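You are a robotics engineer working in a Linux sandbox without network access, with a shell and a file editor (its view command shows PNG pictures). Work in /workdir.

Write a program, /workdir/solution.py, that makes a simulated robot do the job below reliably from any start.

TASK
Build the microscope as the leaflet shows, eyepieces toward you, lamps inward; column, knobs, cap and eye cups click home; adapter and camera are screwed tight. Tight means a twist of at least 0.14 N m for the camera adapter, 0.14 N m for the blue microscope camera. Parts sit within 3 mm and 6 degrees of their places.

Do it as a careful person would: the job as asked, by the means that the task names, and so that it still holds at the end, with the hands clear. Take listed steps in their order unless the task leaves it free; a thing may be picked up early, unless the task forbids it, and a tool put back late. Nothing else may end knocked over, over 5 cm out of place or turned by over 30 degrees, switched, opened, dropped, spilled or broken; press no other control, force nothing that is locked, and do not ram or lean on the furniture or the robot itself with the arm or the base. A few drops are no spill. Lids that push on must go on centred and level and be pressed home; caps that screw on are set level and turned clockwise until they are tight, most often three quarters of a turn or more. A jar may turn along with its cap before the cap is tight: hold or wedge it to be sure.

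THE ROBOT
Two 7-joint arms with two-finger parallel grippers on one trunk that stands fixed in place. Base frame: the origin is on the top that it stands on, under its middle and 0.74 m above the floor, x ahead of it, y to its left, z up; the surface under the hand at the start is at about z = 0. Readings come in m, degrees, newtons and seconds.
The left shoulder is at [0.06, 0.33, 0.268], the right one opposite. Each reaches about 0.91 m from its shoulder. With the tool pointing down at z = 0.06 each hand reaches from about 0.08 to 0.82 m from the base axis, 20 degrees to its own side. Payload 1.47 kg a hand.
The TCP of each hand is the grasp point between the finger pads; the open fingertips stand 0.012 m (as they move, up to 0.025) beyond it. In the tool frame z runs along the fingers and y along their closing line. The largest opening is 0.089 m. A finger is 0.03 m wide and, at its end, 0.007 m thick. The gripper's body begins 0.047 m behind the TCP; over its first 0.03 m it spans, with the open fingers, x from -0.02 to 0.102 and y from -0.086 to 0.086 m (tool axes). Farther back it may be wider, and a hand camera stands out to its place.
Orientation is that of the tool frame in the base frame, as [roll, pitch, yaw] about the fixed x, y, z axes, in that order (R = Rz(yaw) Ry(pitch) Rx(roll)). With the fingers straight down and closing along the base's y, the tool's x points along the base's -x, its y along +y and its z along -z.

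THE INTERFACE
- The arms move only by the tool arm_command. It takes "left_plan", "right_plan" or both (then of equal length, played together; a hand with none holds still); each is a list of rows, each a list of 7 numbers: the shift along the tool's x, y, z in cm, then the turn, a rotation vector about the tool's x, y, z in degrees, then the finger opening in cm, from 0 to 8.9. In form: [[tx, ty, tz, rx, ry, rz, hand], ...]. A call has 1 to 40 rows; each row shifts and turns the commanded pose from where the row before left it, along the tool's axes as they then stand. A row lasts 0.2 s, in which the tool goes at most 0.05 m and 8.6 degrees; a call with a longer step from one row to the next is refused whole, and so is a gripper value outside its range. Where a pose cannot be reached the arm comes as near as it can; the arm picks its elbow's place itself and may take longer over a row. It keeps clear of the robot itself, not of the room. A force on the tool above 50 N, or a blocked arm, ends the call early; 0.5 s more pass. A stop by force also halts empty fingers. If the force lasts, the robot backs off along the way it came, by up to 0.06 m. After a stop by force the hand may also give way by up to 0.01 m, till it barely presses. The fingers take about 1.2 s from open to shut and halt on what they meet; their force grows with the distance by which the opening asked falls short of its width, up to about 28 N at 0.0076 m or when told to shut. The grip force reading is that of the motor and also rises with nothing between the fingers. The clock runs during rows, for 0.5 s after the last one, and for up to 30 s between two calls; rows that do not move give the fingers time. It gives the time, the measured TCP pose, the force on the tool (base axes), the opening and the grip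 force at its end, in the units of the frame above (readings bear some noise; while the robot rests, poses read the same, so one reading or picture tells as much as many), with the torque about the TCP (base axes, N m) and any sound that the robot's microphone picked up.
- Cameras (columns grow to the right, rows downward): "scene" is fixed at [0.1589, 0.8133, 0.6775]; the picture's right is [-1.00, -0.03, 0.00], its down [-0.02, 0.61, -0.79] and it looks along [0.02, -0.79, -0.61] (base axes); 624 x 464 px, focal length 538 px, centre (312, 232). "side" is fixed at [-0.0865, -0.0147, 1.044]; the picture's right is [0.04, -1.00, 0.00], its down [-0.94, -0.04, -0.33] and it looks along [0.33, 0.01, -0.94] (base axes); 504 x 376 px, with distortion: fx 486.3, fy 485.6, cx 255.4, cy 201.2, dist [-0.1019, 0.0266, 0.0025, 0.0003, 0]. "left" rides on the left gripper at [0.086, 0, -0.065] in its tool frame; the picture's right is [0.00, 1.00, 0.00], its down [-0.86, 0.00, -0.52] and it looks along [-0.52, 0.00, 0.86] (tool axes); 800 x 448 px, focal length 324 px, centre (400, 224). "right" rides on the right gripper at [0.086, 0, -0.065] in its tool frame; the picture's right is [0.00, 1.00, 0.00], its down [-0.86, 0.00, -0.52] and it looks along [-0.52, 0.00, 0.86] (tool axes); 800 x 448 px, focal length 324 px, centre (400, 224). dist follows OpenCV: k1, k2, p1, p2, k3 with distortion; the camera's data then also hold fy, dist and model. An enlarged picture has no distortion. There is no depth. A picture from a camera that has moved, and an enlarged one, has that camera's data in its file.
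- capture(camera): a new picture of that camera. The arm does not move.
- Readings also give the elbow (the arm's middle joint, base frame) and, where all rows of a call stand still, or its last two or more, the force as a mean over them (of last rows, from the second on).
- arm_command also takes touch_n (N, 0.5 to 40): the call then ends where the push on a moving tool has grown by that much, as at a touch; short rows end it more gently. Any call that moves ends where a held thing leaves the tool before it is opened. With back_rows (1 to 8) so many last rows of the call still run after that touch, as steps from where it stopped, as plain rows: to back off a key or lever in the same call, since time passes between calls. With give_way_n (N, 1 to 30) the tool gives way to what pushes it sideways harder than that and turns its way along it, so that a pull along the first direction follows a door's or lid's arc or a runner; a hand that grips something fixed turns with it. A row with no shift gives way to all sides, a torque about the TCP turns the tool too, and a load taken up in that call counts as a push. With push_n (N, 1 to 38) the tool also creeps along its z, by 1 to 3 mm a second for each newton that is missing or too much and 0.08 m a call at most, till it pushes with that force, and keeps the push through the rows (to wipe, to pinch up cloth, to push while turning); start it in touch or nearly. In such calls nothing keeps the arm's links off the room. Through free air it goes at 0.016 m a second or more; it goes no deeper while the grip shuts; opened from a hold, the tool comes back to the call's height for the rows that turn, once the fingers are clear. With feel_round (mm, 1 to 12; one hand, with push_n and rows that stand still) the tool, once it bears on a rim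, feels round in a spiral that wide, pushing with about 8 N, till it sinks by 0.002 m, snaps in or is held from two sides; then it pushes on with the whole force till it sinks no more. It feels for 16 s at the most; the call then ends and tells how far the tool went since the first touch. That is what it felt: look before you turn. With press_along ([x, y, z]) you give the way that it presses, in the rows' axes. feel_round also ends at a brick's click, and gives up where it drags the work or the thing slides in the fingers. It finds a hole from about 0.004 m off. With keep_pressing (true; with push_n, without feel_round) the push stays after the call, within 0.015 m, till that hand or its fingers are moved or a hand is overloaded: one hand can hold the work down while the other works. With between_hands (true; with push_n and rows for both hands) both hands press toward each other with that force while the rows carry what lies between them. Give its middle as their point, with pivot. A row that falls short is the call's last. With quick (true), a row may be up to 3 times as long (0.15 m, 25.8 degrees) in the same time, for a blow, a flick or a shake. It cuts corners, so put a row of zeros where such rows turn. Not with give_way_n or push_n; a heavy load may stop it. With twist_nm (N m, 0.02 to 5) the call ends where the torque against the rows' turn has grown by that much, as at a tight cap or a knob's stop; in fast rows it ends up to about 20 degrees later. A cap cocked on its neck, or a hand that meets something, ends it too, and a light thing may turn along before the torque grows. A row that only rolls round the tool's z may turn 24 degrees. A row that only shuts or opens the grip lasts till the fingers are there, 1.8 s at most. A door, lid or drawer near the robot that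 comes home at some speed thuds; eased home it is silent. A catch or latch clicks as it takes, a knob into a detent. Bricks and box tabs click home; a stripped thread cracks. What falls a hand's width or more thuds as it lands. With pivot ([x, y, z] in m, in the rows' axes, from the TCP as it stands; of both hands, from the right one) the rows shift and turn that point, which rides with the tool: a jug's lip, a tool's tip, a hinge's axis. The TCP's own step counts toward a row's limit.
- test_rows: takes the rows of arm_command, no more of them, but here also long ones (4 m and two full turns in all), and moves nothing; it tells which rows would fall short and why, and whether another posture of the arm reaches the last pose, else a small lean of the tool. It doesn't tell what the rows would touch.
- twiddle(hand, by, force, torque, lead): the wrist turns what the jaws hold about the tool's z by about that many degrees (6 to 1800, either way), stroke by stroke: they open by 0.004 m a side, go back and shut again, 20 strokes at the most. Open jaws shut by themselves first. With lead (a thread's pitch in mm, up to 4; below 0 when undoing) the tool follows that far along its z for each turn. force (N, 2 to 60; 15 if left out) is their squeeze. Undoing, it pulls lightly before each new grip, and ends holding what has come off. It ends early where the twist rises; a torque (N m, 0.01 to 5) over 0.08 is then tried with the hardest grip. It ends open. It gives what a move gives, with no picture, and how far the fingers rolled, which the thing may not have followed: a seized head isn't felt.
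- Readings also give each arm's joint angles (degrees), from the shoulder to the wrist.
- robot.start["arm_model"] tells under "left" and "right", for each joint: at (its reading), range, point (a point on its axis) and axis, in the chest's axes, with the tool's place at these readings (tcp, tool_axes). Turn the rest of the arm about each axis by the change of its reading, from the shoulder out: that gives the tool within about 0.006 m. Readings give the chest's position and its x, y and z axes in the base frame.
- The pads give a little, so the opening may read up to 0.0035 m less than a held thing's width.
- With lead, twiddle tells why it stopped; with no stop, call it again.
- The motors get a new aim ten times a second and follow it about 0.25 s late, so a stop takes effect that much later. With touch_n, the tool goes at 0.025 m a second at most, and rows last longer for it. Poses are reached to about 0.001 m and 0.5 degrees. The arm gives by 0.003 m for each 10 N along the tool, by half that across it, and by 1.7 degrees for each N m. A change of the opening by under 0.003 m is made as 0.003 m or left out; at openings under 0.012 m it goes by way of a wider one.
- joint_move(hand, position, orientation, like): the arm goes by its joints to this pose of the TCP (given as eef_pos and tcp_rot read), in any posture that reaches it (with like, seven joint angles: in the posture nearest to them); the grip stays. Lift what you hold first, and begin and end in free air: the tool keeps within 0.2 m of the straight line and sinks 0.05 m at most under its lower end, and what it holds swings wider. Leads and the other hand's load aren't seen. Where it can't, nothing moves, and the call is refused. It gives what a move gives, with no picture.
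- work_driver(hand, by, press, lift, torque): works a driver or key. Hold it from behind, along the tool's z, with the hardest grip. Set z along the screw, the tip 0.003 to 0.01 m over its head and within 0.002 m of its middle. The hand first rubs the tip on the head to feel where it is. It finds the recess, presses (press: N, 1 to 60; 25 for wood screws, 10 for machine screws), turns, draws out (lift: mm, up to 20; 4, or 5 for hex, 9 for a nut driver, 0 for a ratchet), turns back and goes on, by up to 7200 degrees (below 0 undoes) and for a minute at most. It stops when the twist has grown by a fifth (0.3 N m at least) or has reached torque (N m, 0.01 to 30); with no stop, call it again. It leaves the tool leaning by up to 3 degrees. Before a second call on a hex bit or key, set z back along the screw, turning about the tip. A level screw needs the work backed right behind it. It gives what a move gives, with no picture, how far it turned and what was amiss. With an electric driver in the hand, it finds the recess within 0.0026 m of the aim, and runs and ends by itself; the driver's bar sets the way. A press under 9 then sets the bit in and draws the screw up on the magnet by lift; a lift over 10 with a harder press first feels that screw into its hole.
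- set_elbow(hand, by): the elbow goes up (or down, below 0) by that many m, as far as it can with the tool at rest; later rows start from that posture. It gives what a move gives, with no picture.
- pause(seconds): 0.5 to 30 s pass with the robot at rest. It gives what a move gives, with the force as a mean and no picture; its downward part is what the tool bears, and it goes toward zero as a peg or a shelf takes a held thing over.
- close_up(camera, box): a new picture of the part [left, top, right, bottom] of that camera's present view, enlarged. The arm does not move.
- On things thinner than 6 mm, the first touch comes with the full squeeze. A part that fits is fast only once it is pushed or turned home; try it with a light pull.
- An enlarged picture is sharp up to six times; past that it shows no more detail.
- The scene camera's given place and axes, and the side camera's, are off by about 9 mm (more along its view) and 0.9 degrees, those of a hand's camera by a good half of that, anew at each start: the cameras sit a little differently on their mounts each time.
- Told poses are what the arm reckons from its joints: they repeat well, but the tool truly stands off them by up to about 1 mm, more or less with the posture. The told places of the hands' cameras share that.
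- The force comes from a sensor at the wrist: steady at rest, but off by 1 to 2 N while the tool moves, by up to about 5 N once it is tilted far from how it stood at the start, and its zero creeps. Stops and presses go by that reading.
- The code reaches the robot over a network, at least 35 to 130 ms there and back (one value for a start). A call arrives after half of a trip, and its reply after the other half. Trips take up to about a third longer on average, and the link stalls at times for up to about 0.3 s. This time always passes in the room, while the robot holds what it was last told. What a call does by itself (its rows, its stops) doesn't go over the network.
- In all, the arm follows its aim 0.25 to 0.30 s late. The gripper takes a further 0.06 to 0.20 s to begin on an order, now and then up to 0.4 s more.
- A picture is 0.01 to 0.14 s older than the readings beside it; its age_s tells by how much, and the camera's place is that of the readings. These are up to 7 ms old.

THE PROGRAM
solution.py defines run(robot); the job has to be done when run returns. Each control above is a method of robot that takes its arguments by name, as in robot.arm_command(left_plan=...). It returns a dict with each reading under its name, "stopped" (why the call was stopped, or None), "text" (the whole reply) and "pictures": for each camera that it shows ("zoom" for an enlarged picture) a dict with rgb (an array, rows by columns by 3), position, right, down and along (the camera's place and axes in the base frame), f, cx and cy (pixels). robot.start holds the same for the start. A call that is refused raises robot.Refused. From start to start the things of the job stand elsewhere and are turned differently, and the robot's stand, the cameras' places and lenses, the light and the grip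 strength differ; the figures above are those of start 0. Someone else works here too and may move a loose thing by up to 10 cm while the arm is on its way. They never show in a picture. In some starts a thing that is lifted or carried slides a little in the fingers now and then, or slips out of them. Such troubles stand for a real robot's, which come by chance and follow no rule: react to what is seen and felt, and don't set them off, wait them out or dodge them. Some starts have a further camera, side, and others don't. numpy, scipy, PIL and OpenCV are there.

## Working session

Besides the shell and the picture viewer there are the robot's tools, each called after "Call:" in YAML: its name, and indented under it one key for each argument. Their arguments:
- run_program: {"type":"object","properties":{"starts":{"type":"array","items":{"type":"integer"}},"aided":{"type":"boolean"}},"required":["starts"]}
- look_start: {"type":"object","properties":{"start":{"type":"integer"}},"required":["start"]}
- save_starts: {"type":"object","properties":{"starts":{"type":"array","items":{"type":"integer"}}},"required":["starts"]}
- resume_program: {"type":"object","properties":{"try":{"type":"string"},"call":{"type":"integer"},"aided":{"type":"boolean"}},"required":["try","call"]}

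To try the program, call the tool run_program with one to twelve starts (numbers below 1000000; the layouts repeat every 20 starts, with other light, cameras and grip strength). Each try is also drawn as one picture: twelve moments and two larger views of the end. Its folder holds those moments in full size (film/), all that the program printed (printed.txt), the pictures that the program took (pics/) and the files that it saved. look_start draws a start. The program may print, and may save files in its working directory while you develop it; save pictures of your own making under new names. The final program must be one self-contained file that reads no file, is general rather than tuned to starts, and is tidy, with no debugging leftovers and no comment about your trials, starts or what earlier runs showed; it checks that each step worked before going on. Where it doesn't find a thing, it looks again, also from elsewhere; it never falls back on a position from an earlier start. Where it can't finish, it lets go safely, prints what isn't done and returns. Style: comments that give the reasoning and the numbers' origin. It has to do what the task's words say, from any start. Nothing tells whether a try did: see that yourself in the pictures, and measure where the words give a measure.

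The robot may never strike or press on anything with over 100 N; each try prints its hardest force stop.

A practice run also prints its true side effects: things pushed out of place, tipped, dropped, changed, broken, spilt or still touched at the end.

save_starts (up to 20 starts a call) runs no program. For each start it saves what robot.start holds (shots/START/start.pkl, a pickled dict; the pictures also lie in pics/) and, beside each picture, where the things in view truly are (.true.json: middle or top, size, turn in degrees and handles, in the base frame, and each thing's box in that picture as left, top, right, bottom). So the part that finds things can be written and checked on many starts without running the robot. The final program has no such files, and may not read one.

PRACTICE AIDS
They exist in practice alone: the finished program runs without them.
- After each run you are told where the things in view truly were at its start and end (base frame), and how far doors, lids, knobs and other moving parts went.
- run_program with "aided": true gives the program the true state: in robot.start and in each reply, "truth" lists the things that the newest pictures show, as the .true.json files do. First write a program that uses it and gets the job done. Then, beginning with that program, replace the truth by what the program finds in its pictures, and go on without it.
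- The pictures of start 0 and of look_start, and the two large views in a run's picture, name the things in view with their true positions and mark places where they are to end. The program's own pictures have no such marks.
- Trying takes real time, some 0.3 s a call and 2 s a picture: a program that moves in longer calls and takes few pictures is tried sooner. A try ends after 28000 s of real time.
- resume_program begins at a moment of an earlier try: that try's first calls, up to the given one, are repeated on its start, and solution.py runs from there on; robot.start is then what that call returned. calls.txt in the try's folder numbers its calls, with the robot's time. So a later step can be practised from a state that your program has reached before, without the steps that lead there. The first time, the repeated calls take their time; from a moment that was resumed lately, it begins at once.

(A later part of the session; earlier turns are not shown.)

```bash
cd /workdir; cat src/p7*.py
```

```text
# ----------------------------------------------------------------------------------------
# The bench: what stands where, as far as it has been seen, and moves that keep clear of it.
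# ----------------------------------------------------------------------------------------

TABLE = (Model(Box(1400, 2000, (-50, 0))), np.eye(4))
POST = (Model(Box((-120, 80), 110, (0, 120)), Round(25, (0, 700), at=MAST)), np.eye(4))
ARM_FOOT = Model(Round(75, (0, 330)))
UNSEEN = (Model(Box((150, 440), 1400, (0, 190))), np.eye(4))   # no part stands higher than the column
LEAFLET = Model(Box((0, 100), 1400, (0, 300), at=turn(y=30)))  # it leans back, 200 mm behind the stage

# High and to the side, where an idle hand leaves the whole bench to the other one.
PARKED = {"left": shift(300, 620, 350) @ facing_down(50), "right": shift(430, -360, 400) @ facing_down(0)}
# Shots straight down from over these spots cover what both hands can reach, each place twice.
SWEEP = np.array([(340, 400), (270, 310), (340, 220), (270, 120), (330, 0), (270, -90), (340, -180), (270, -270)])


def spots_round(pose):
    return np.clip(pose[:2, 3] + np.array([(40, -70), (-40, 0), (40, 70)]), (230, -300), (400, 450))


LEVEL = (3, 3, 0.01, 0.01, 0.01, 2)   # the spread of a thing that can only have slid on the table
# Shares of a thing's edges that are met in a close-up. Chance meets about a quarter where the thing's
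# place is known; among the many places and poses of a search it may meet over half.
LIKELY, CERTAIN = 0.4, 0.62
GLIMPSE = 25   # fewer edge points than these tell nothing


class Thing:
    def __init__(self, kind):
        self.kind = kind
        self.pose = None      # None while it's lost or in a hand
        self.missed = []      # the poses in which it was lost, or looked for in vain
        self.laid = None      # where it was laid out
        self.source = None    # where it is to be put back, if it can't be fitted
        self.seat = None      # the seat that it has been left in, well or badly
        self.parent = None    # what it has been built on
        self.turned = turn()  # how it is to be turned in its seat
        self.chances = 0      # how often it may yet miss that, before it's put back

    @property
    def up(self):
        """The way by which a hand comes to it and leaves it."""
        return self.pose[:3, 2] if self.seat else UP

    @property
    def fallen(self):
        return not self.seat and (lean(self.pose) > 10 or abs(self.pose[2, 3] - self.kind.stand) > 10)

    @property
    def grasps(self):
        return self.kind.pinches(tuple(self.pose[2, :3].round(2))) if self.fallen else self.kind.grasps

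    def lose(self, last):
        self.pose, self.seat = None, None
        self.missed.append(last)


class Bench:
    def __init__(self, robot):
        self.link = Link(robot)
        self.hands = [Hand(self.link, name) for name in PARKED]
        self.things = [Thing(kind) for kind in KIT]
        self.base = self.things[0]
        self.fixtures = [UNSEEN, POST] + [(ARM_FOOT, shift(*hand.chain.shoulder[:2])) for hand in self.hands]
        for hand in self.hands:
            other = self.other(hand)
            hand.chain.neighbour = other.chain.bones(other.chain.posture([PARKED[other.name]])[1][0])

    def other(self, hand):
        return self.hands[hand is self.hands[0]]

    def bodies(self, but=None):
        return self.fixtures + [(thing.kind.model, thing.pose) for thing in self.things
                                if thing.pose is not None and thing is not but]

    def place(self, thing, pose):
        """Notes where a thing is now. What is built on it has gone along."""
        for child in self.things:
            if child.parent is thing:
                self.place(child, pose @ inv(thing.pose) @ child.pose)
        thing.pose = pose

    # --- Moving about ---

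    def bulk(self, hand):
        """Points all over the hand and what it holds, in the tool frame."""
        load = [apply(hand.hold, hand.part.kind.model.skin(10))] if hand.part else []
        return np.vstack([fingers(hand.width).skin(12), palm(hand.width).skin(20), *load])

    def obstacles(self, hand):
        other = self.other(hand)
        return self.bodies() + [TABLE, (palm(other.width), other.pose), (fingers(other.width), other.pose)]

    def room_at(self, hand, pose, beside=()):
        return clearance(apply(pose, self.bulk(hand)), [*self.obstacles(hand), *beside], 40)

    def routes(self, hand, goal, joints, margin):
        """Yields free ways to a pose, the shortest first: (how far to rise, swings, how far to sink)."""
        chain, other, bulk, start = hand.chain, self.other(hand), self.bulk(hand), hand.pose
        bodies, bones = self.obstacles(hand), other.chain.bones(other.joints)
        apart = min(140 + margin, *[norm(chain.bones(end)[:, None] - bones).min() - 10 for end in (hand.joints, joints)])
        beyond = max(3, chain.overreach(hand.joints) + 1)

        def free(first, last):
            ends = [chain.forward(angles)[0][:3, 3] for angles in (first, last)]
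            for share, angles in chain.stances(first, last):
                pose = chain.forward(angles)[0]
                # The robot refuses a swing that strays 200 mm from the straight line or sinks 50 mm.
                if (norm(pose[:3, 3] - ends[0] - share * (ends[1] - ends[0])) > 160
                        or pose[2, 3] < min(ends[0][2], ends[1][2]) - 35
                        or norm(chain.bones(angles)[:, None] - bones).min() < apart or chain.overreach(angles) > beyond
                        or clearance(apply(pose, bulk), bodies, margin) < margin):
                    return False
            return True

        def stops_over(pose, seed):
            stops = {rise: chain.solve(shift(z=rise) @ pose, seed) for rise in range(0, 360, 40)}
            return {rise: angles for rise, angles in stops.items() if angles is not None and free(angles, angles)}

        def effort(route):
            rise, bow, sink = route
            return rise + sink + 40 * (rise > 0) + 40 * (sink > 0) + (80 + sum(bow) if bow else 0)

        firsts, lasts = stops_over(start, hand.joints), stops_over(goal, joints)
        bows = (None, (0, 0), (0, 80), (100, 40), (0, 160))   # a stop halfway, so far ahead and up
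        for rise, bow, sink in sorted(itertools.product(firsts, bows, lasts), key=effort):
            swings = [(shift(z=sink) @ goal, lasts[sink])]
            if bow:
                halfway = (firsts[rise] + lasts[sink]) / 2
                pose = chain.forward(halfway)[0]
                pose[:3, 3] = (start[:3, 3] + goal[:3, 3]) / 2 + (bow[0], 0, 0)
                pose[2, 3] = max(start[2, 3] + rise, goal[2, 3] + sink) + bow[1]
                swings.insert(0, (pose, chain.solve(pose, halfway)))
            stops = [firsts[rise]] + [angles for _, angles in swings]
            if stops[1] is not None and all(map(free, stops, stops[1:])):
                yield rise, swings, sink

    def travel(self, hand, goal, *onward):
        """Takes the hand to a pose, in a posture from which it can go on through the onward ones;
        by way of where it parks, if there's no other way."""
        def goes(*poses):
            posture = hand.chain.posture(poses)
            if posture is None:
                raise Failure(f"the {hand.name} hand can't reach there")
            # The robot may refuse a route that looks free here. Then a longer one is tried, or a narrower.
            for margin, passed in ((22, 0), (22, 2), (22, 5), (8, 0), (8, 3)):
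                routes = self.routes(hand, poses[0], posture[1][0], margin)
                for rise, swings, sink in itertools.islice(routes, passed, passed + 1):
                    if rise:
                        hand.reach(shift(z=rise) @ hand.pose)
                    if all(hand.swing(*swing) for swing in swings):
                        if sink:
                            hand.reach(poses[0])
                        return True
            return False

        hand.withdraw()
        if not (goes(goal, *onward) or goes(PARKED[hand.name]) and goes(goal, *onward)):
            raise Failure(f"no free way for the {hand.name} hand")

    def park(self, hand):
        if norm(hand.pose[:3, 3] - PARKED[hand.name][:3, 3]) > 10:
            self.travel(hand, PARKED[hand.name])

    # --- Finding things ---

    def sweep(self, spots, area=None):
        """Shots straight down over these spots, from as low as the hand can pass there.
        They are wide, or else enlarged to the points of an area."""
        shots = []
        for x, y in spots:
            holding = [hand for hand in self.hands if hand.part]
            hand = holding[0] if holding else self.hands[int(y < 60)]
            hand.withdraw()
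            self.park(self.other(hand))
            if not holding and hand.opening < WIDE_OPEN:   # shut fingers hide the middle of the picture
                hand.grip(WIDE_OPEN)
            for height, yaw in itertools.product((380, 440, 500), (90, 45, 0, -45)):
                pose = shift(x, y, height) @ facing_down(yaw * hand.chain.side - 90) @ inv(MOUNT)
                posture = hand.chain.posture([pose])
                if posture and posture[0] < 5 and self.room_at(hand, pose) > 30:
                    self.travel(hand, pose)
                    shots.append(hand.look(area))
                    break
        return shots

    def calibrate(self, hand, wide_shots):
        """Measures where the hand's camera sits, by these shots and more from three sides of the stage."""
        self.park(self.other(hand))
        of_base, of_fingers = [shot for shot in wide_shots if shot.hand is hand], []
        for turned, opening in ((-110, 20), (0, 50), (110, WIDE_OPEN)):
            hand.grip(opening)
            self.travel(hand, shift(*apply(self.base.pose, (30, 0, 225))) @ facing_down(turned - 50 * hand.chain.side))
            of_base.append(hand.look(apply(self.base.pose, BASE.model.skin(20) * 0.7)))
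            of_fingers.append(hand.look(apply(hand.pose, finger_edges(opening).outline(np.zeros(3), 5)[0] * 1.2)))
        hand.mount, hand.zoom, met = fine_mount(of_fingers, of_base, self.base.pose)
        if met < 0.5:
            raise Failure(f"the {hand.name} hand's camera couldn't be checked against its fingers")

    def survey(self):
        """Finds the base, checks both cameras on it, and then finds the whole kit."""
        for offset in (0, 40):
            shots = self.sweep(SWEEP + offset)
            for hand in self.hands:
                hand.mount = rough_mount([shot for shot in shots if shot.hand is hand])
            found = Overview(shots).find(BASE, [])
            if found:
                break
        else:
            raise Failure("the microscope's base isn't to be seen")
        self.base.pose = found[0]
        self.fixtures.append((LEAFLET, shift(self.base.pose[0, 3] + 200)))
        for hand in self.hands[::-1]:
            self.calibrate(hand, shots)
        self.fixtures = [body for body in self.fixtures if body is not UNSEEN]
        self.measure(self.base, shots, self.base.pose, LEVEL)
        self.spot(self.things, shots)
        self.search(self.things, [SWEEP + 40, SWEEP - 40])
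        for thing in self.things:
            thing.laid = thing.pose
            if thing.kind.holder:
                self.fixtures.append((thing.kind.holder, thing.pose))

    def spot(self, things, shots, levels=()):
        """Looks in these shots for those of the things that are lost: standing, or fallen on these levels."""
        lost = [thing for thing in things if thing.pose is None]
        view = Overview(shots) if shots else None
        for kind, alike in itertools.groupby(lost if view else (), lambda thing: thing.kind):
            alike = list(alike)
            others = [body for body in self.bodies() if body[0] is not kind.holder]
            for thing, pose in zip(alike, view.find(kind, others, len(alike), levels, alike[0].missed)):
                thing.pose = kind.righted(pose)

    def search(self, things, rounds, levels=()):
        """Looks from one set of spots after the other, till none of these things is lost."""
        for spots in rounds:
            if any(thing.pose is None for thing in things):
                self.spot(things, self.sweep(spots), levels)
        lost = [thing.kind.name for thing in things if thing.pose is None]
        if lost:
            raise DeadEnd(f"not to be seen: {', '.join(lost)}")

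    def look_round(self, thing, pose):
        """Looks closely at where a thing may have got to from this pose. Gives whether it's there."""
        near_base = norm(pose[:2, 3] - apply(self.base.pose, BASE.model.middle)[:2]) < 200
        shots = self.sweep(spots_round(pose), points_round((*pose[:2, 3], 0), 130))
        self.spot([thing], shots, [TRAY, BASE.stand] if near_base else [TRAY])
        return thing.pose is not None

    def find_again(self, thing):
        """Searches for a thing that isn't where it was: nearby first, and then everywhere."""
        if not self.look_round(thing, thing.missed[-1]):
            self.search([thing], [SWEEP, SWEEP + 40], [TRAY, BASE.stand])
            seen, thing.pose = thing.pose, None
            if not self.look_round(thing, seen):   # a wide picture hardly tells which way up it lies
                thing.pose = seen

    def in_view(self, thing, pose, view):
        """The points on a thing's edges, 1.5 mm apart, that show in a view if it's in this pose."""
        return apply(pose, view.outline(thing.kind.model, inv(view.camera) @ pose, self.bodies(thing))[0])

    def best_fit(self, thing, start, shots, frame, spread):
        """A thing's pose near this one, and the share of its edges that are met there."""
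        expected = sum(len(self.in_view(thing, start, shot)) for shot in shots)

        def fitted(pose):
            return refine(thing.kind.model, pose, shots, pose @ inv(start) @ frame, spread, self.bodies(thing),
                          expected=max(expected, GLIMPSE))

        # One fit draws it in from some 3 mm or 3 degrees off. Clips and head turn freely in their seats.
        guesses = [shift(*offset) @ start for offset in ((5, 0), (-5, 0), (0, 5), (0, -5))]
        if thing.kind in (CLIP, HEAD):
            guesses += [start @ turn(z=angle * sense) for angle in range(5, 40, 5) for sense in (1, -1)]
        best, met = fitted(start)
        for guess in [*guesses, None]:   # the best of them is taken further in the end
            if met < 0.85:
                pose, pose_met = fitted(best if guess is None else guess)
                if pose_met > met + 0.05:
                    best, met = pose, pose_met
        return best, met

    def measure(self, thing, shots, frame, spread, least=LIKELY):
        """Measures a thing anew, near where it was. Gives False if it should show there and doesn't."""
        if sum(len(self.in_view(thing, thing.pose, shot)) for shot in shots) < GLIMPSE:
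            return True
        pose, met = self.best_fit(thing, thing.pose, shots, frame, spread)
        if met > least:
            self.place(thing, pose)
        return met > least

    def viewpoint(self, hand, thing, pose, spot, beside):
        """This pose, or one beside it if the fingers or their load hide the thing's edges round this spot."""
        options = []
        for offset in ((0, 0, 0), (0, 50, 0), (0, -50, 0), (-50, 0, 0), (0, 80, 0), (0, -80, 0)):
            tool = shift(*(pose[:3, :3] @ offset)[:2]) @ pose
            posture = hand.chain.posture([tool, pose])
            if not any(offset) or posture and posture[0] < 8 and self.room_at(hand, tool, beside) > 15:
                options.append((np.sum(norm(self.in_view(thing, thing.pose, View(hand, tool)) - spot) < 60), tool))
        most = max(count for count, _ in options)
        return next(tool for count, tool in options if count >= 0.75 * most)
```

```bash
cd /workdir; sed -n 1,430p src/p8*.py
```

```text
# ----------------------------------------------------------------------------------------
# The job.
# ----------------------------------------------------------------------------------------

RESTS, CLICKS, SCREWS, WAITS = range(4)   # how a part is made fast; a knob waits for its fellow


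class Seat:
    """Where a part belongs: `at` in the frame of what it's `on`. It goes in by `depth`."""

    def __init__(self, name, kind, on, at, depth, finish=RESTS):
        self.name, self.kind, self.on, self.at, self.depth, self.finish = name, kind, on, at, depth, finish
        # The optics hang far out in front of the column, and a few newtons more unclick it.
        self.steadied = kind in (OBJECTIVE, HEAD, ADAPTER, CAMERA, EYEPIECE, CUP)


SIDES = (("left", 1), ("right", -1))
STEPS = [
    Seat("stage plate", PLATE, "base", shift(), 4),
    *[Seat(f"{side} clip", CLIP, "base", shift(38, 34 * y, 1) @ turn(z=35 * y), 9) for side, y in SIDES[::-1]],
    Seat("column", COLUMN, "base", shift(113), 26, CLICKS),
    Seat("spacer", SPACER, "column", shift(z=26), 152),
    Seat("focus arm", ARM, "column", shift(z=68), 110),
    *[Seat(f"{side} knob", KNOB, "focus arm", shift(-30, 27.5 * y, 22) @ turn(z=90 * y), 9.5, WAITS)
      for side, y in SIDES],
    Seat("column cap", CAP, "column", shift(z=170), 8, CLICKS),
    *[Seat(f"{side} lamp", LAMP, "base", shift(-6, 68 * y) @ turn(z=90 * y), 18) for side, y in SIDES],
    Seat("objective", OBJECTIVE, "focus arm", shift(-113, 0, 2), 40),
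    Seat("head", HEAD, "objective", shift(z=30), 22),
    Seat("camera adapter", ADAPTER, "head", PORT, 6, SCREWS),
    Seat("camera", CAMERA, "camera adapter", shift(z=26), 6, SCREWS),
    *[Seat(f"{side} eyepiece", EYEPIECE, "head", TUBES[side] @ shift(z=-21), 21) for side, _ in SIDES],
    *[Seat(f"{side} eye cup", CUP, f"{side} eyepiece", shift(z=42), 7, CLICKS) for side, _ in SIDES],
]
SEATS = {seat.name: seat for seat in STEPS}

SPARE = 14     # the fingers open this much wider than what they take
TIGHT = 0.2    # N m: the task's 0.14, and three times the noise of the torque reading
TRIES = 12
NO_ROOM = 50   # the cost of a grasp that would hit something
HEMMED_IN = 8  # that of one with 1.5 mm of room
GONE = "isn't to be seen in its place"


@functools.lru_cache
def hand_points(width):
    """Points on the fingers, open and shut on this width, and on the rest of the hand."""
    return np.vstack([fingers(width + SPARE).skin(5), fingers(width).skin(5)]), palm(width + SPARE).skin(10)


def column_grasp(hand):
    """The tool in the column's frame: from the hand's own side and nearly level, between the focus
    arm and the cap, with the camera underneath and out of the other hand's way."""
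    side = hand.chain.side
    return shift(0, -5 * side, 143) @ facing_down(90 * side) @ turn(y=-75) @ shift(z=-fingertip(20))


class Job(Bench):
    def __init__(self, robot):
        super().__init__(robot)
        self.built = {"base": self.base}
        self.busy = self.hands[0]   # the other hand is parked, or steadies the column
        self.barred = []            # hands and grasps that led nowhere in this step
        self.postures = {}          # those that have been worked out
        self.doubts = []            # what couldn't be made sure of
        self.unheard = 0            # clicks that were given up on

    def home(self, seat):
        """The pose of a seat, as its parent was last seen."""
        return self.built[seat.on].pose @ seat.at

    def seated(self, seat):
        return self.home(seat) @ turn(y=-seat.kind.sags)

    def loose(self, kind):
        return [thing for thing in self.things if thing.kind is kind and thing.parent is None]

    def note_built(self, part, seat):
        part.parent, self.built[seat.name] = self.built[seat.on], part
        self.square_up()

    def square_up(self):
        """Notes each built part as its seat holds it. That tells its depth and its tilt better than
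        a picture does, and leaves it 2 mm of play at most."""
        self.place(self.base, shift(*self.base.pose[:2, 3], BASE.stand) @ turn(z=heading(self.base.pose)))
        for seat in STEPS[:len(self.built) - 1]:
            part, kind = self.built[seat.name], seat.kind
            error, middle = inv(self.seated(seat)) @ part.pose, kind.model.middle
            aside = np.clip(apply(error, middle) - middle, -2, 2) * (1 - kind.way)
            yaw = wrap(heading(error), kind.repeat) if kind.repeat else 0
            self.place(part, self.seated(seat) @ shift(*(middle + aside)) @ turn(z=yaw) @ shift(*-middle))

    # --- Choosing a grasp ---

    def kept_free(self, seat):
        """The room that either hand needs to steady the column during this step."""
        return [(model, self.built["column"].pose @ column_grasp(hand))
                for hand in self.hands for model in (fingers(20), palm(20)) if seat.steadied]

    def crowding(self, part, pose, grasp, up, beside=()):
        """The cost of how little room a grasp has, with the part in this pose and a little way up."""
        tool, (tips, back) = pose @ grasp.tool, hand_points(grasp.width)
        room = (back @ tool[2, :3]).min() + tool[2, 3] - TRAY
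        if room < 0 or (tips @ tool[2, :3]).min() + tool[2, 3] < TRAY + 0.5:
            return NO_ROOM
        tips, back = apply(tool, tips), apply(tool, back)
        room = min(room, clearance(back, [(part.kind.model, pose)]))
        for rise in (0, 40):
            if room >= 0:
                room = clearance(np.vstack([tips, back]) + rise * up, [*self.bodies(part), *beside], min(room, 10))
        return max(0, (10 - room) / 3) ** 2 + NO_ROOM * (room < 0)

    def choose(self, parts, grasps, ends, outward, seat=None):
        """Which of these parts to take, with which hand and grasp, and to which of these poses,
        which are come to from outward: the choice with most room at both ends, the easiest
        postures and the least change of hands."""
        crowded, options, best = {}, [], (NO_ROOM,)
        beside = self.kept_free(seat) if seat else []

        def once(known, label, tool, work, *arguments):
            key = label, *np.round(tool[:3].ravel(), 1)
            if key not in known:
                known[key] = work(*arguments)
            return known[key]

        def posture(hand, tool, approach):
            return once(self.postures, (hand, *approach), tool, hand.chain.posture, [shift(*approach) @ tool, tool])

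        for part, grasp in itertools.product(parts, grasps):
            first, crowding = part.pose @ grasp.tool, self.crowding(part, part.pose, grasp, part.up)
            for end in ends if crowding < NO_ROOM else ():
                last = end @ grasp.tool
                slant = sum((max(0, 135 - lean(tool)) / 15) ** 2 for tool in (first, last))
                cost = grasp.cost + crowding + slant + 0.3 * (wrap(heading(first) - heading(last)) / 180) ** 2
                options.append((cost, part, grasp, end, first, last))

        for cost, part, grasp, end, first, last in sorted(options, key=lambda option: option[0]):
            if cost < best[0]:
                cost += once(crowded, grasp.width, last, self.crowding, part, end, grasp, outward / norm(outward), beside)
            for hand in self.hands if cost < best[0] else ():
                taking = posture(hand, first, 100 * part.up)
                setting = taking and posture(hand, last, outward)
                if setting:
                    across = max(0, -hand.chain.side * first[1, 3]) / 120   # the other arm may be in the way
                    total = (cost + taking[0] + setting[0] + across ** 2 + 0.5 * (hand is not self.busy)
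                             + 3 * bool(beside and hand.steadying)
                             + 10 * self.barred.count((hand, grasp.tool.tobytes())))
                    if seat and seat.finish == SCREWS:   # the first stroke should be a long one
                        total += 8 * (1 - hand.chain.stroke(setting[1][-1]) / 350) ** 2
                    if total < best[0]:
                        best = total, part, hand, grasp, end
        if best[0] >= NO_ROOM:
            raise NoRoom("there's no room to take it or to set it in")
        return best[1:]

    # --- Taking a part ---

    def sees(self, part, shots):
        """Measures a part that the hand is coming to. Unless it stands flat it may lean a little."""
        frame, tilt = shift(*part.pose[:3, 3]), 0.7 if part.kind.holder or part.seat else 0.05
        if part.fallen:
            return self.measure(part, shots, frame, (3, 3, 2, 5, 5, 5), CERTAIN)
        return self.measure(part, shots, frame, (3, 3, 0.7, tilt, tilt, 4))

    def come_over(self, hand, part, grasp, opening, steadied=False):
        """Brings the hand over a part and looks at it. Gives the shot, if the part is still there."""
        other, self.busy = self.other(hand), hand
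        hand.withdraw()
        if steadied:
            self.steady(other)
        elif not (other.steadying and self.on_own_side(hand, part.pose)):
            self.park(other)
        hand.grip(opening)
        self.travel(hand, shift(*(70 * part.up)) @ part.pose @ grasp.tool, part.pose @ grasp.tool)
        hand.way_out = [hand.pose]
        shot = hand.look(apply(part.pose, part.kind.model.skin(10)))
        return shot if self.sees(part, [shot]) else None

    def on_own_side(self, hand, pose):
        return hand.chain.side * (pose[1, 3] - self.base.pose[1, 3]) > 100

    def pick(self, hand, part, grasp):
        """Grasps a part and lifts it free. It's looked at from above and again between the fingers,
        since someone may have moved it meanwhile."""
        self.barred.append((hand, grasp.tool.tobytes()))
        far = self.come_over(hand, part, grasp, grasp.width + SPARE)
        if far:
            tool = part.pose @ grasp.tool
            stopped = hand.move(shift(*(55 * part.up)) @ tool, tool, stride=5, touch_n=6)
            near = hand.look(apply(part.pose, part.kind.model.skin(10)))
        if not (far and self.sees(part, [near]) and self.sees(part, [far, near])):
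            self.barred.pop()
            part.lose(part.pose)
            raise Failure("it isn't where it was seen")
        if stopped:
            raise Failure("the hand met something on its way down")
        if norm((inv(hand.pose) @ part.pose @ grasp.tool)[:3, 3]) > 1.2:
            hand.reach(part.pose @ grasp.tool, stride=2)

        hand.grip(part.kind.squeezed)
        if not -5 < hand.width - grasp.width < 3:
            width = hand.width
            hand.grip(grasp.width + SPARE)
            part.lose(part.pose)
            raise Failure(f"the fingers closed to {width:.0f} mm instead of {grasp.width:.0f}")
        # The pads centre it and square it, but leave it as it is along their faces.
        hand.hold = twist(untwist(inv(hand.pose) @ part.pose @ grasp.tool) * (1, 0, 1, 0, 1, 0)) @ inv(grasp.tool)
        if part.seat:
            way, length = part.pose[:3, :3] @ part.kind.way, part.seat.depth
        else:
            way, length = UP, part.kind.sunk * (not part.fallen)
            part.source = part.pose
        seat, part.pose, part.seat, hand.part, hand.slipped = part.seat, None, None, part, False
        if hand.nudge(way, [4] * (int(length / 4) + 2), touch_n=25):
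            self.let_go(hand, seat)
            raise Failure("it doesn't come away")
        hand.way_out = []

    def make_ready(self, part):
        """Sees to it that a part is found, stands upright and has room round it."""
        if part.pose is None:
            self.find_again(part)
        for _ in range(4):
            if part.fallen:
                self.set_up(part)
        if part.fallen:
            raise Failure("it can't be stood up")
        if not (part.seat or part.kind.holder) and self.least_crowding(part, part.pose) > HEMMED_IN:
            self.shove(part)

    def take(self, seat):
        """Takes a part for this seat, in a way that suits the seat."""
        kind, parts = seat.kind, self.loose(seat.kind)
        for part in parts:
            self.make_ready(part)
        parts = [part for part in parts if part.seat is seat] or parts   # one that sits wrong is in the way
        home = self.home(seat) @ shift(*(kind.way * (kind.drops + 1)))
        outward = home[:3, :3] @ (kind.way * (seat.depth + 20) + 70 * UP)
        part, hand, grasp, end = self.choose(parts, kind.grasps, [home @ spin for spin in kind.turns], outward, seat)
        part.turned, part.chances = inv(home) @ end, 2
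        self.pick(hand, part, grasp)

    # --- Parts that have fallen, or are hemmed in ---

    def fell_in(self, seat):
        """Looks whether a part that has just been lost over its seat has dropped home.
        One that has stopped in the seat's mouth is noted there, to be taken again."""
        hand, kind, home = self.busy, seat.kind, self.seated(seat)
        mouth = home @ shift(*(kind.way * seat.depth))
        for part in self.loose(kind):
            if part.pose is None and max(norm((pose - mouth)[:2, 3]) for pose in (part.missed[-1], hand.pose)) < 90:
                hand.grip(min(grasp.width for grasp in kind.grasps) + SPARE)
                shots = [hand.look([*apply(home, kind.model.skin(10)), *apply(mouth, kind.model.skin(10))])]
                starts = [home @ part.turned @ shift(*(kind.way * out)) for out in (0, kind.slack, seat.depth)]
                pose, met = max((self.best_fit(part, start, shots, start, (1, 1, 1, 1, 1, 3)) for start in starts),
                                key=lambda found: found[1])
                if met > CERTAIN:
                    part.pose, part.seat = pose, seat
                    if seat.finish != SCREWS and norm((pose - home)[:3, 3]) < kind.slack + 2:
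                        self.note_built(part, seat)
        return seat.name in self.built

    def free_places(self, part, rests):
        """Poses in which a part can be put down to rest like this. There's sure to be tray between any two
        parts that were laid out on one side of the base; the three most open of those spots serve."""
        kind, others = part.kind, self.bodies(part)
        here = apply(part.pose, kind.model.middle)
        laid = [apply(thing.laid, thing.kind.model.middle) * (1, 1, 0) for thing in self.things[1:]]
        spots = [(one + other) / 2 for one, other in itertools.combinations_with_replacement(laid, 2)
                 if (one[1] > self.base.pose[1, 3]) == (other[1] > self.base.pose[1, 3])]
        best = []
        for spot in sorted(spots, key=lambda spot: norm(spot - here) / 20 - clearance([spot + 20 * UP], others, 120)):
            if len(best) < 3 and all(norm(spot - other) > 50 for other in best):
                best.append(spot)
        poses = [shift(*spot) @ turn(z=yaw) @ rest for spot in best for yaw in range(0, 360, 45) for rest in rests]
        return [pose for pose in poses if clearance(apply(pose, kind.model.skin(8)), others) > 5]

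    def set_up(self, part):
        """Stands a fallen part up. Where the hand can't tip it so far at one go, it's laid on its side
        in a place from where it can; and where it can't be taken at all, it's dragged into the open."""
        kind, lies = part.kind, part.pose
        upright = [part.laid @ spin for spin in kind.sockets] or self.free_places(part, kind.rests(TRAY, [0]))
        rests, spins = kind.rests(TRAY, [90], 90), kind.spins
        if 60 < lean(lies) < 120:
            rests, spins = [kind.resting(lies, TRAY)], [turn()]

        def move(start, ends):
            part.pose = start
            try:
                return self.choose([part], part.grasps, ends, 45 * UP)
            except NoRoom:
                return None
            finally:
                part.pose = lies

        choice = move(lies, upright)
        for pose in self.free_places(part, rests) if self.least_crowding(part, lies) < NO_ROOM else ():
            if not choice and move(pose, upright):
                choice = move(lies, [pose @ spin for spin in spins])
        if choice:
            self.lay(*choice)
        else:
            self.shove(part)

    def lay(self, part, hand, grasp, end):
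        part.chances = 0
        self.pick(hand, part, grasp)
        part.source = end
        self.put_back(hand)

    def least_crowding(self, part, pose, grasps=None):
        return min([NO_ROOM] + [self.crowding(part, pose, grasp, UP) for grasp in grasps or part.grasps])

    def shove(self, part):
        """Drags a part to where there's room round it, with shut fingertips on its top."""
        skin, others = apply(part.pose, part.kind.model.skin(5)), self.bodies(part)
        gap, holds = min(1, clearance(skin, others) - 2), part.grasps[::len(part.grasps) // 40 + 1]

        def cost(way):
            if min(clearance(skin + share * way, others) for share in np.linspace(0.2, 1, 5)) < gap:
                return np.inf
            end = shift(*way) @ part.pose   # where it was laid out there is tray under it
            return self.least_crowding(part, end, holds) + (norm(way) + norm(end[:3, 3] - part.laid[:3, 3])) / 40

        way = min((length * turn(z=yaw)[:3, 0] for length in (15, 30, 45, 60) for yaw in ANY_WAY), key=cost)
        top = skin[skin[:, 2] > skin[:, 2].max() - 1].mean(0)
        presses = [Grasp(inv(part.pose) @ shift(*top) @ facing_down(yaw), 0, 0) for yaw in ANY_WAY]
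        _, hand, grasp, _ = self.choose([part], presses, [shift(*way) @ part.pose], 70 * UP)
        if not self.come_over(hand, part, grasp, 0):
            part.lose(part.pose)
            raise Failure("it isn't where it was seen")
        self.touch_down(hand, part, grasp)
        hand.way_out = [shift(*(way + 70 * UP)) @ hand.pose]
        hand.move(shift(*way) @ hand.pose, stride=3, push_n=5)
        part.pose = shift(*way) @ part.pose
        hand.withdraw()

    def touch_down(self, hand, part, grasp):
        hand.reach(shift(*(10 * part.up)) @ part.pose @ grasp.tool, stride=5, touch_n=6)
        hand.move(shift(*(-4 * part.up)) @ part.pose @ grasp.tool, stride=1, touch_n=3)

    # --- Setting it in ---

    def check_hold(self, hand, shot=None):
        """Measures how the part lies between the pads. There it can only slide and swing, and roll by
        some 4 degrees if it's held by a round piece. Gives the share of its edges that were met."""
        kind = hand.part.kind
        shot = shot or hand.look(apply(hand.pose @ hand.hold, kind.model.skin(10)))
        frame, roll = shot.tool, 0.2
        if kind.rolls is not None:
            piece = hand.hold @ kind.rolls
            frame, roll = frame @ shift(*piece[:3, 3]) @ turn(y=np.degrees(np.arctan2(piece[0, 2], piece[2, 2]))), 4
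        expected = len(self.in_view(hand.part, shot.tool @ hand.hold, shot))

        def fitted(pose, spread, **options):
            return refine(kind.model, pose, [shot], frame, (*spread, roll), self.bodies(), expected=expected, **options)

        rolled = [frame @ turn(z=angle) @ inv(frame) @ shot.tool @ hand.hold for angle in (0, 4, -4) if abs(angle) <= roll]
        best, met = max((fitted(pose, (0.4, 0.3, 0.4, 0.2, 0.5), reaches=(2, 1, 0.5, 0.5)) for pose in rolled),
                        key=lambda found: found[1])
        hold = inv(shot.tool) @ best
        for swung, slid in itertools.product((0, 10, -10), (0, 4, 8, 12, -4)):
            if met < 0.85:
                pose, pose_met = fitted(shift(z=-slid) @ shot.tool @ turn(y=swung) @ hold, (2, 0.3, 3, 0.3, 6))
                if pose_met > max(met, LIKELY) + 0.1:
                    best, met = pose, pose_met
        hand.hold = inv(shot.tool) @ best
        return met

    def let_go(self, hand, seat=None):
        """Opens the fingers and backs away from what they held."""
        part, hand.part = hand.part, None
        part.pose, part.seat = hand.pose @ hand.hold, seat
        hand.grip(hand.width + SPARE - 2 + (3 if part.kind.squeezed else 0))
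        hand.way_out = [shift(*(part.up * max(70, part.seat.depth if part.seat else 0))) @ hand.pose]

    def steady(self, hand):
        """Takes hold of the column and leans on it. Its click comes undone at about 1.7 N m, and the optics'
        weight makes up to 1.3 of that. Drawing it back by 10 N bears as much; pushing down keeps the base put."""
        column = self.built["column"]
        if not hand.steadying:
            self.other(hand).withdraw()
            hand.withdraw()
            hand.grip(40)
            tool = column.pose @ column_grasp(hand)
            self.travel(hand, tool @ shift(z=-55), tool)
            hand.way_out = [hand.pose]
            shot = hand.look(points_round(apply(column.pose, (0, 0, 143)), 35))
            seen, met = self.best_fit(column, column.pose, [shot], column.pose, (2, *[0.1] * 5))
            ahead = apply(inv(column.pose), seen[:3, 3])[0] * (met > LIKELY)   # from its side only that shows
            hand.reach(column.pose @ shift(ahead + 1) @ column_grasp(hand), stride=5, touch_n=4)
            hand.idle = hand.force
            hand.grip(0)
            if abs(hand.width - 20) > 4:
                hand.grip(40)
                raise Failure("the fingers missed the column")
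            hand.steadying = True
        load = 10 * column.pose[:3, 0] - 13 * UP
        if self.link.sounds[-1:] == ["pop"]:   # if that was the column, it clicks home again at 17 to 20 N
            hand.bear(load - 10 * UP, hand.idle, 0.22)
        hand.bear(load, hand.idle, 0.22)
        # Unless the robot is told to keep it up, the push is let off whenever the other hand is stopped.
        hand.rest(keep_pressing=True, **hand.pushing(load / norm(load), norm(load) - hand.idle @ load / norm(load)))

    def sees_parent(self, seat, shots):
        """Measures what the seat is on."""
        parent = self.built[seat.on]
        mouth = self.home(seat) @ shift(*(seat.kind.way * seat.depth))
        return self.measure(parent, shots, shift(*mouth[:3, 3]), (3, 3, 0.7, 0.1, 0.1, 1))

    def put(self, hand, seat):
        """Carries the part to its seat, sets it in, makes it fast and lets go of it."""
        part, kind = hand.part, seat.kind

        def held(out, up=0):   # a part that sags would jam, so it goes in tipped the other way
            return self.home(seat) @ part.turned @ shift(*(kind.way * out + up * UP)) @ turn(y=1.5 * kind.sags)

        def tool(out, up=0):
            return held(out, up) @ inv(hand.hold)

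        def about_mouth():
            return apply(self.home(seat), points_round(kind.way * seat.depth, 40))

        other = self.other(hand)
        self.square_up()
        if not other.steadying:
            self.park(other)
        # The steep view from far tells where the seat is, and the slanted one from near how high.
```

```bash
cd /workdir; sed -n 431,860p src/p8*.py
```

```text
        above = tool(seat.depth + 20, 70)
        view = self.viewpoint(hand, self.built[seat.on], above, about_mouth().mean(0), self.kept_free(seat))
        self.travel(hand, view, above, tool(0))
        if seat.steadied:
            self.steady(other)
        shots = [hand.look(about_mouth())]
        if not self.sees_parent(seat, shots):
            self.find_stand()
            raise Failure(f"the {seat.on} isn't where it was")
        hand.reach(tool(seat.depth + 20, 65))
        hand.way_out = [hand.pose]
        hand.reach(tool(seat.depth + 20, 40), tool(seat.depth + 18), stride=5, touch_n=6)
        shots.append(hand.look([*about_mouth(), *apply(hand.pose @ hand.hold, kind.model.skin(10))]))
        self.sees_parent(seat, shots)
        self.check_hold(hand, shots[-1])
        hand.reach(tool(seat.depth + 11), stride=3, touch_n=5)
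        hand.way_out.insert(0, hand.pose)
        if kind.squeezed:   # rubber settles between the pads, so it's measured once more
            self.check_hold(hand)
        way = self.home(seat)[:3, :3] @ kind.way
        if seat.finish == SCREWS:
            hand.creep(tool(seat.depth + 2), way)
            self.screw(hand, way)
        else:
            self.slide_in(hand, held(kind.drops), way, seat.depth - kind.drops, kind.slack)
        if seat.finish == CLICKS and not kind.squeezed:   # a soft part would slide up between the pads
            self.push(hand, -way, kind.clicks_at, 1)
        self.let_go(hand, seat)
        self.note_built(part, seat)
        hand.withdraw()

    def slide_in(self, hand, home, way, depth, slack):
        """Slides the part to this pose, from over a mouth that lies `depth` out along the way. The arm
        follows a quarter of a second late, so it creeps wherever a touch is to be expected."""
        gentle = hand.part.kind.gentle

        def off():
            return (hand.pose @ hand.hold)[:3, 3] - home[:3, 3]

        def over_mouth(gap, aside=0):
            return shift(*((depth + gap) * way + aside)) @ home @ inv(hand.hold)

        def on_rim():
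            return off() @ way > max(slack, depth - 4)

        def arrived():
            return -5 < off() @ way < slack and norm(np.cross(off(), way)) < 7

        def lower(touch):
            out, rows = off() @ way, []
            while out > -6:
                rows.append(4 if 9 < out < depth - 4 else 1)
                out -= rows[-1]
            hand.nudge(-way, rows, touch_n=touch)

        hand.creep(over_mouth(2), way)
        lower(gentle)
        if on_rim():   # it may have shifted between the pads
            hand.nudge(way, [3] * 3)
            self.check_hold(hand)
            hand.reach(over_mouth(10), stride=3)
            hand.creep(over_mouth(2), way)
            lower(gentle)
        for angle in (0, 180, 60, 240, 120, 300):
            if on_rim():   # it's tried a little to each side
                hand.nudge(way, [2] * 2)
                hand.creep(over_mouth(1.5, apply(turn(*(way * angle)), 1.3 * np.cross(way, home[:3, 1]))), way, 2)
                lower(gentle)
        if on_rim():   # then the robot feels round, which rocks the stand more
            hand.rest(feel_round=4, **hand.pushing(-way, gentle))
            lower(gentle)
        for tilt in (0, 1.4, -2.8, 1.4):
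            if not arrived():
                self.check_hold(hand)
            if off() @ way > slack and not on_rim():   # it jams if it's cocked, so it's rocked under a light push
                pivot = hand.pose @ shift(*hand.hold[:3, 3])
                if tilt:
                    hand.move(pivot @ turn(y=tilt) @ inv(pivot) @ hand.pose, stride=0.5, **hand.pushing(-way, gentle / 2))
                lower(gentle + 1)
        if not arrived():
            raise Failure(f"it ends {norm(off()):.0f} mm from home")

    def put_back(self, hand):
        """Sets the part down on the tray, or in its holder there."""
        part = hand.part
        sunk = part.kind.sunk * (norm(part.source[:3, 3] - part.laid[:3, 3]) < 5)

        def tool(up):
            return shift(z=up) @ part.source @ inv(hand.hold)

        if not self.on_own_side(hand, part.source):
            self.park(self.other(hand))
        self.travel(hand, tool(sunk + 40), tool(0))
        hand.way_out = [hand.pose]
        self.check_hold(hand)
        hand.move(tool(sunk + 11), stride=4, touch_n=6)
        with contextlib.suppress(Failure):   # wherever it has come to bear, it's looked at before it's taken again
            self.slide_in(hand, part.source, UP, sunk, 3)
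        self.let_go(hand)
        part.pose = part.kind.righted(part.source)
        hand.withdraw()

    # --- Making it fast ---

    def unclicked(self):
        """How many of the joints that click have not been heard to, or have been heard to come undone."""
        finishes = [SEATS[name].finish for name in self.built if name in SEATS]
        due = finishes.count(CLICKS) + 2 * (finishes.count(WAITS) == 2)
        return due - self.link.sounds.count("snap") + self.link.sounds.count("pop") - self.unheard

    def push(self, hand, way, forces, coming=0):
        """Presses harder and harder till something clicks, unless all is clicked already, with
        so many clicks coming besides. After each stop the hand eases off by itself."""
        snaps = self.link.sounds.count("snap")
        for force in forces:
            if self.unclicked() + coming > 0 and self.link.sounds.count("snap") == snaps:
                hand.nudge(way, [1] * int(4 + 0.7 * force), touch_n=force)   # arm and stand give 0.6 mm a newton

    def press(self, seat):
        """Presses a part that sits in its seat home, with the fingertips."""
        part = self.built[seat.name]
        _, hand, grasp, _ = self.choose([part], seat.kind.presses, [part.pose], 70 * part.up, seat)
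        self.barred.append((hand, grasp.tool.tobytes()))
        if not self.come_over(hand, part, grasp, grasp.width, seat.steadied):
            self.find_stand()
            self.look_for_stray(seat)
            raise Failure(f"the {seat.name} {GONE}")
        self.touch_down(hand, part, grasp)
        # A tube stands off the head's axis, so a push along it would turn the head; this one aims inward.
        inward = self.base.pose[:3, 1] * apply(inv(self.base.pose), part.pose[:3, 3])[1] / -300
        self.push(hand, inward - part.up, [force + 4 for force in seat.kind.clicks_at])
        hand.withdraw()
        self.square_up()

    def press_knobs(self):
        """Presses both knobs home at once. Pressed from one side, the base would slide away, so
        each hand's shut fingers lean on one knob's face and the two pushes are kept alike."""
        knobs = [self.built[f"{hand.name} knob"] for hand in self.hands]
        ways = [-knob.pose[:3, 0] for knob in knobs]

        def tool(knob, out, up=0):
            return (knob.pose @ shift(17.5 + out, 0, up) @ facing_down() @ turn(y=-30)
                    @ shift(PAD, 0, -fingertip(0)))

        def advance(*steps):
            self.link.call("arm_command", **{
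                f"{hand.name}_plan": hand.rows([np.r_[hand.pose[:3, :3].T @ way * length, 0, 0, 0] for length in lengths])
                for hand, way, lengths in zip(self.hands, ways, steps)})

        for hand, knob in sorted(zip(self.hands, knobs), key=lambda pair: pair[0] is not self.busy):
            hand.grip(0)
            self.travel(hand, tool(knob, 50, 40), tool(knob, 0))
            hand.way_out = [tool(knob, 35)]
        for hand, knob, way in zip(self.hands, knobs, ways):
            hand.reach(tool(knob, 8))
            hand.nudge(way, [1] * 14, touch_n=2)
        for _ in range(30):
            pushes = np.array([-hand.force @ way for hand, way in zip(self.hands, ways)])
            if self.unclicked() <= 0 or pushes.max() > 32:
                break
            advance(*[(step, 0, 0) for step in 0.8 + np.clip(0.15 * (pushes[::-1] - pushes), -0.8, 0.8)])
        advance(*[[-2] * 10] * 2)
        for hand in self.hands:
            hand.withdraw()

    def secure(self, seat):
        """Presses what may not be clicked till all is. That is this step's part, unless something
        was last heard to come undone: that is most likely the column."""
        top = SEATS["column cap" if "column cap" in self.built else "column"]
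        own = [seat] if seat.finish in (CLICKS, WAITS) else []
        for suspect in own * (self.link.sounds[-1:] != ["pop"]) + [top, *own, top, SEATS["right knob"]]:
            if self.unclicked() > 0 and suspect.name in self.built:
                self.press_knobs() if suspect.finish == WAITS else self.press(suspect)
        if self.unclicked() > 0:
            self.doubts.append(f"a click is missing since the {seat.name}")
        self.unheard += self.unclicked()

    def screw(self, hand, way):
        """Sets the part on its thread and turns it, stroke by stroke, till it's tight. The least
        offset from the thread's axis would rock the stand, so the part finds the thread by itself,
        between loosened fingers, and the wrist gives way while it turns."""
        def roll(step, count, **options):
            return hand.send([(0, 0, 0, 0, 0, step)] * int(count), **options)

        def take_hold():
            hand.grip(0)
            if hand.width < width - 5:
                hand.part.lose(hand.pose)
                hand.part = None
                hand.grip(width + SPARE)
                raise Failure("it's gone from its thread")

        def tighten():
            """The head sits loose in the objective, and turns along at 0.009 N m for each newton that it
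            bears; it weighs 5 N. The thread is 22 mm behind its axis, so a push to the left holds it, too."""
            hand.bear(3 * self.base.pose[:3, 1] - 14 * way, idle_force, 0.45)
            for _ in range(12):
                roll(1, 2)
                twist_now = hand.reading("moment") @ way - idle_twist
                if twist_now > TIGHT:
                    break
            hand.bear(np.zeros(3), idle_force, 0.45)
            return twist_now > TIGHT

        width = hand.width
        hand.grip(width + 4)
        hand.nudge(-way, [1] * 4)
        idle_force, idle_twist, height = hand.force, hand.reading("moment") @ way, hand.pose[2, 3]
        take_hold()
        turned, caught = 0, False
        for _ in range(12):
            if hand.chain.stroke(hand.joints) < 70:
                if not caught and not hand.nudge(way, [0.5] * 12, touch_n=2):
                    raise Failure("it doesn't catch its thread")
                caught = True
                back, pose = 90 * int((hand.chain.stroke(-hand.joints) - 10) / 90), hand.pose
                hand.grip(1.3 * width + 8)   # clear of a square's corners
                roll(-22.5, back / 22.5)
                hand.reach(shift(z=height - turned / 360 - pose[2, 3]) @ pose @ turn(z=-back))   # 1 mm a turn
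                take_hold()
            ahead = hand.chain.stroke(hand.joints)
            # Running down takes about 0.04 N m; then the twist rises by 0.015 N m a degree.
            stopped = roll(4, (ahead - 40) / 4, push_n=2, give_way_n=1.5, twist_nm=0.08)
            turned += ahead - hand.chain.stroke(hand.joints)
            if stopped and tighten():
                if turned > 250:
                    return
                roll(-6, turned / 6 + 5)
                raise Failure("it jams at the start of its thread")
        self.doubts.append(f"the {hand.part.kind.name} doesn't get tight")

    # --- Checking, and trying again ---

    def misfit(self, seat, shots):
        """What these shots show to be wrong with a part in its seat. The limits are the task's
        3 mm and 6 degrees, less what a measurement may be off."""
        part = self.built[seat.name]
        pose = part.pose
        self.sees_parent(seat, shots)
        part.pose = pose
        if not self.measure(part, shots, pose, (1, 1, 1, 0.7, 0.7, 3)):
            return GONE
        error = inv(self.seated(seat)) @ part.pose
        # Its depth was felt as it went in, and a picture from along its way tells that less well.
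        off = norm((apply(error, seat.kind.model.middle) - seat.kind.model.middle) * (1 - 0.4 * seat.kind.way))
        if seat.kind in (CLIP, LAMP) and abs(heading(error)) > 3.5:
            return f"is turned by {heading(error):.0f} degrees"
        if off > (2.6 if seat.finish == RESTS else 5) or lean(error) > 4:
            return f"sits {off:.1f} mm and {lean(error):.0f} degrees off"
        return None

    def confirm(self, hand, seat):
        """Looks at the part now that the fingers are off it, and from the side too if it seems wrong."""
        part, start = self.built[seat.name], hand.pose
        around = apply(part.pose, points_round(part.kind.model.middle, part.kind.model.radius + 12))
        shots = [hand.look(around)]
        wrong = self.misfit(seat, shots)
        for aside in (50, -50) if wrong else ():
            pose = start @ shift(0, aside, -25)
            if hand.chain.posture([start, pose]) and self.room_at(hand, pose) > 15:
                hand.reach(pose)
                return self.misfit(seat, shots + [hand.look(around)])
        return wrong

    def look_for_stray(self, seat):
        """If the last part that was built is found lying about, its step begins anew."""
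        part, stray = self.built[seat.name], Thing(seat.kind)
        if seat is STEPS[len(self.built) - 2] and self.look_round(stray, part.pose):
            del self.built[seat.name]
            part.pose, part.seat, part.parent = stray.pose, None, None
            raise Failure("it has fallen out of its place")

    def astray(self):
        """How far the head is turned anticlockwise, and how far it stands to the left of the stage.
        It sits loose in the objective, and the focus arm has a degree of play on the column."""
        error = inv(self.base.pose) @ self.built["head"].pose
        return heading(error), error[1, 3]

    def look_at_head(self):
        """Measures the head against the base, in one picture from in front and above. Gives whether it's there."""
        hand, head = self.busy, self.built["head"]
        poses = {yaw: self.base.pose @ shift(-10, 0, 340) @ facing_down(180 + yaw) for yaw in (0, 30, -30, 60, -60)}
        yaw = min(poses, key=lambda yaw: (hand.chain.posture([poses[yaw]]) or [np.inf])[0] + abs(yaw) / 30)
        self.travel(hand, poses[yaw])
        shots = [hand.look([*apply(head.pose, HEAD.model.skin(20)), *apply(self.base.pose, points_round(UP, 80))])]
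        if not self.measure(head, shots, head.pose, (1.5, 1.5, 0.7, 0.1, 0.1, 3)):
            return False
        pose = head.pose
        self.measure(self.base, shots, self.base.pose, (1, 1, 0.3, 0.01, 0.01, 0.3))
        self.place(head, pose)
        return True

    def nudge_head(self, hand, beyond):
        """Sets both fingertips on the flat of the head's flank, and carries it round to where it belongs.
        They have to go round with it: a straight push locks by the pads' friction."""
        head, side, (turned, aside), opening = self.built["head"], hand.chain.side, self.astray(), 29
        tool = (head.pose @ shift(7, 28 * side, 40) @ facing_down(90 * side) @ turn(y=-78)
                @ shift(PAD, 0, -fingertip(opening)))
        tool = tool @ shift(z=clearance(apply(tool, fingers(opening).skin(2)), [(HEAD.model, head.pose)]))
        carry = head.pose @ shift(0, -side * (beyond + max(0, side * aside))) @ turn(z=-turned) @ inv(head.pose)
        self.busy = hand
        self.steady(self.other(hand))
        hand.grip(opening)
        self.travel(hand, tool @ shift(z=-50), tool)
        hand.way_out = [hand.pose]
        hand.reach(tool @ shift(z=-8), stride=5, touch_n=3)
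        hand.move(tool @ shift(z=4), stride=1, touch_n=2)
        start = hand.pose
        hand.way_out.insert(0, carry @ start @ shift(z=-15))
        hand.move(*[start @ twist(share * untwist(inv(start) @ carry @ start)) for share in np.linspace(0.1, 1, 10)],
                  touch_n=9)
        hand.withdraw()

    def straighten_head(self, seat):
        """Screwing, and pushing into the tubes, may have turned the head or swung it aside.
        A push that falls short is made deeper the next time: the stand gives, too."""
        for beyond in (1.5, 2, 2.5, 3, 3, None):
            if seat is STEPS[-1]:   # in the end it has to stand so with the hands off
                self.other(self.busy).withdraw()
            self.secure(seat)
            self.find_stand()
            turned, aside = self.astray()
            if abs(turned) < 2.5 and abs(aside) < 2.5:
                return
            if beyond:
                self.nudge_head(self.busy if abs(turned) >= 2.5 else self.hands[int(aside < 0)], beyond)
        self.doubts.append("the head may not stand straight")

    def find_stand(self):
        """Finds the base again, and with it all that is built on it."""
        if "head" in self.built and self.look_at_head():
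            return
        self.fixtures.append(UNSEEN)
        try:
            shots = self.sweep(spots_round(self.base.pose), points_round(apply(self.base.pose, (20, 0, 60)), 130))
        finally:
            self.fixtures.pop()
        if shots and not self.measure(self.base, shots, self.base.pose, (3, 3, 0.5, 0.01, 0.01, 2)):
            for pose in Overview(shots).find(BASE, []):
                self.place(self.base, pose)
        self.square_up()
        if "head" in self.built:
            self.measure(self.built["head"], shots, self.built["head"].pose, (2, 2, 1, 0.1, 0.1, 5))

    def recover(self, hand):
        """Brings a hand into free air and sees whether it still has its part. A part that keeps
        missing its seat is put back, to be taken in another way."""
        part, pose, slipped = hand.part, hand.pose, hand.slipped
        hand.slipped = False
        try:
            hand.withdraw()
            if part:
                hand.rest()
                # The fingers don't shut on rubber, so there only a look tells.
                if hand.width < 3 or part.kind.squeezed and self.check_hold(hand) < 0.5:
                    part.lose(pose)
                    hand.part = None
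                    return
                part.chances -= not slipped
                if part.chances <= 0:
                    self.put_back(hand)
        except Failure as failure:
            print(f"While backing out: {failure}.")

    def do(self, seat):
        """One step of the leaflet, tried again where it goes wrong."""
        self.barred.clear()
        retakes = 2
        for tried in range(TRIES):
            try:
                if tried % 4 == 3:   # what keeps going wrong may come from a stand that has slid
                    self.find_stand()
                if seat.name not in self.built:
                    if not (self.busy.part or self.fell_in(seat)):
                        self.take(seat)
                    if self.busy.part:
                        self.put(self.busy, seat)
                    wrong = self.confirm(self.busy, seat)
                    if wrong == GONE:
                        self.look_for_stray(seat)
                    elif wrong and seat.finish in (RESTS, WAITS) and retakes and self.unclicked() <= 0:
                        retakes -= 1
                        self.built.pop(seat.name).parent = None
                        raise Failure(f"it {wrong}")
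                    if wrong and seat.finish in (RESTS, SCREWS):   # of the others the click tells
                        self.doubts.append(f"the {seat.name} {wrong}")
                    self.square_up()
                self.secure(seat)
                if seat.name in ("head", "camera", STEPS[-1].name):
                    self.straighten_head(seat)
                return
            except DeadEnd:
                raise
            except Failure as failure:
                print(f"The {seat.name}: {failure}.")
                for hand in (self.busy, self.other(self.busy)):
                    self.recover(hand)
        raise Failure(f"the {seat.name} couldn't be fitted in {TRIES} tries")

    def clear_hands(self):
        """Puts down what is still held, and takes both hands away."""
        for hand in (self.busy, self.other(self.busy)):
            try:
                if hand.part:
                    self.put_back(hand)
                self.park(hand)
            except Failure as failure:
                print(f"The {hand.name} hand stays where it is: {failure}.")


def run(robot):
    job = Job(robot)
    try:
        job.survey()
        for seat in STEPS:
            job.do(seat)
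    except Failure as failure:
        print(f"Stopping: {failure}.")
    job.clear_hands()
    if job.unclicked() > 0:
        job.doubts.append("something was heard to come undone in the end")
    undone = [seat.name for seat in STEPS if seat.name not in job.built]
    print(f"Not done: {', '.join(undone)}." if undone else "All parts are fitted.")
    for doubt in job.doubts:
        print(f"Not sure: {doubt}.")
```

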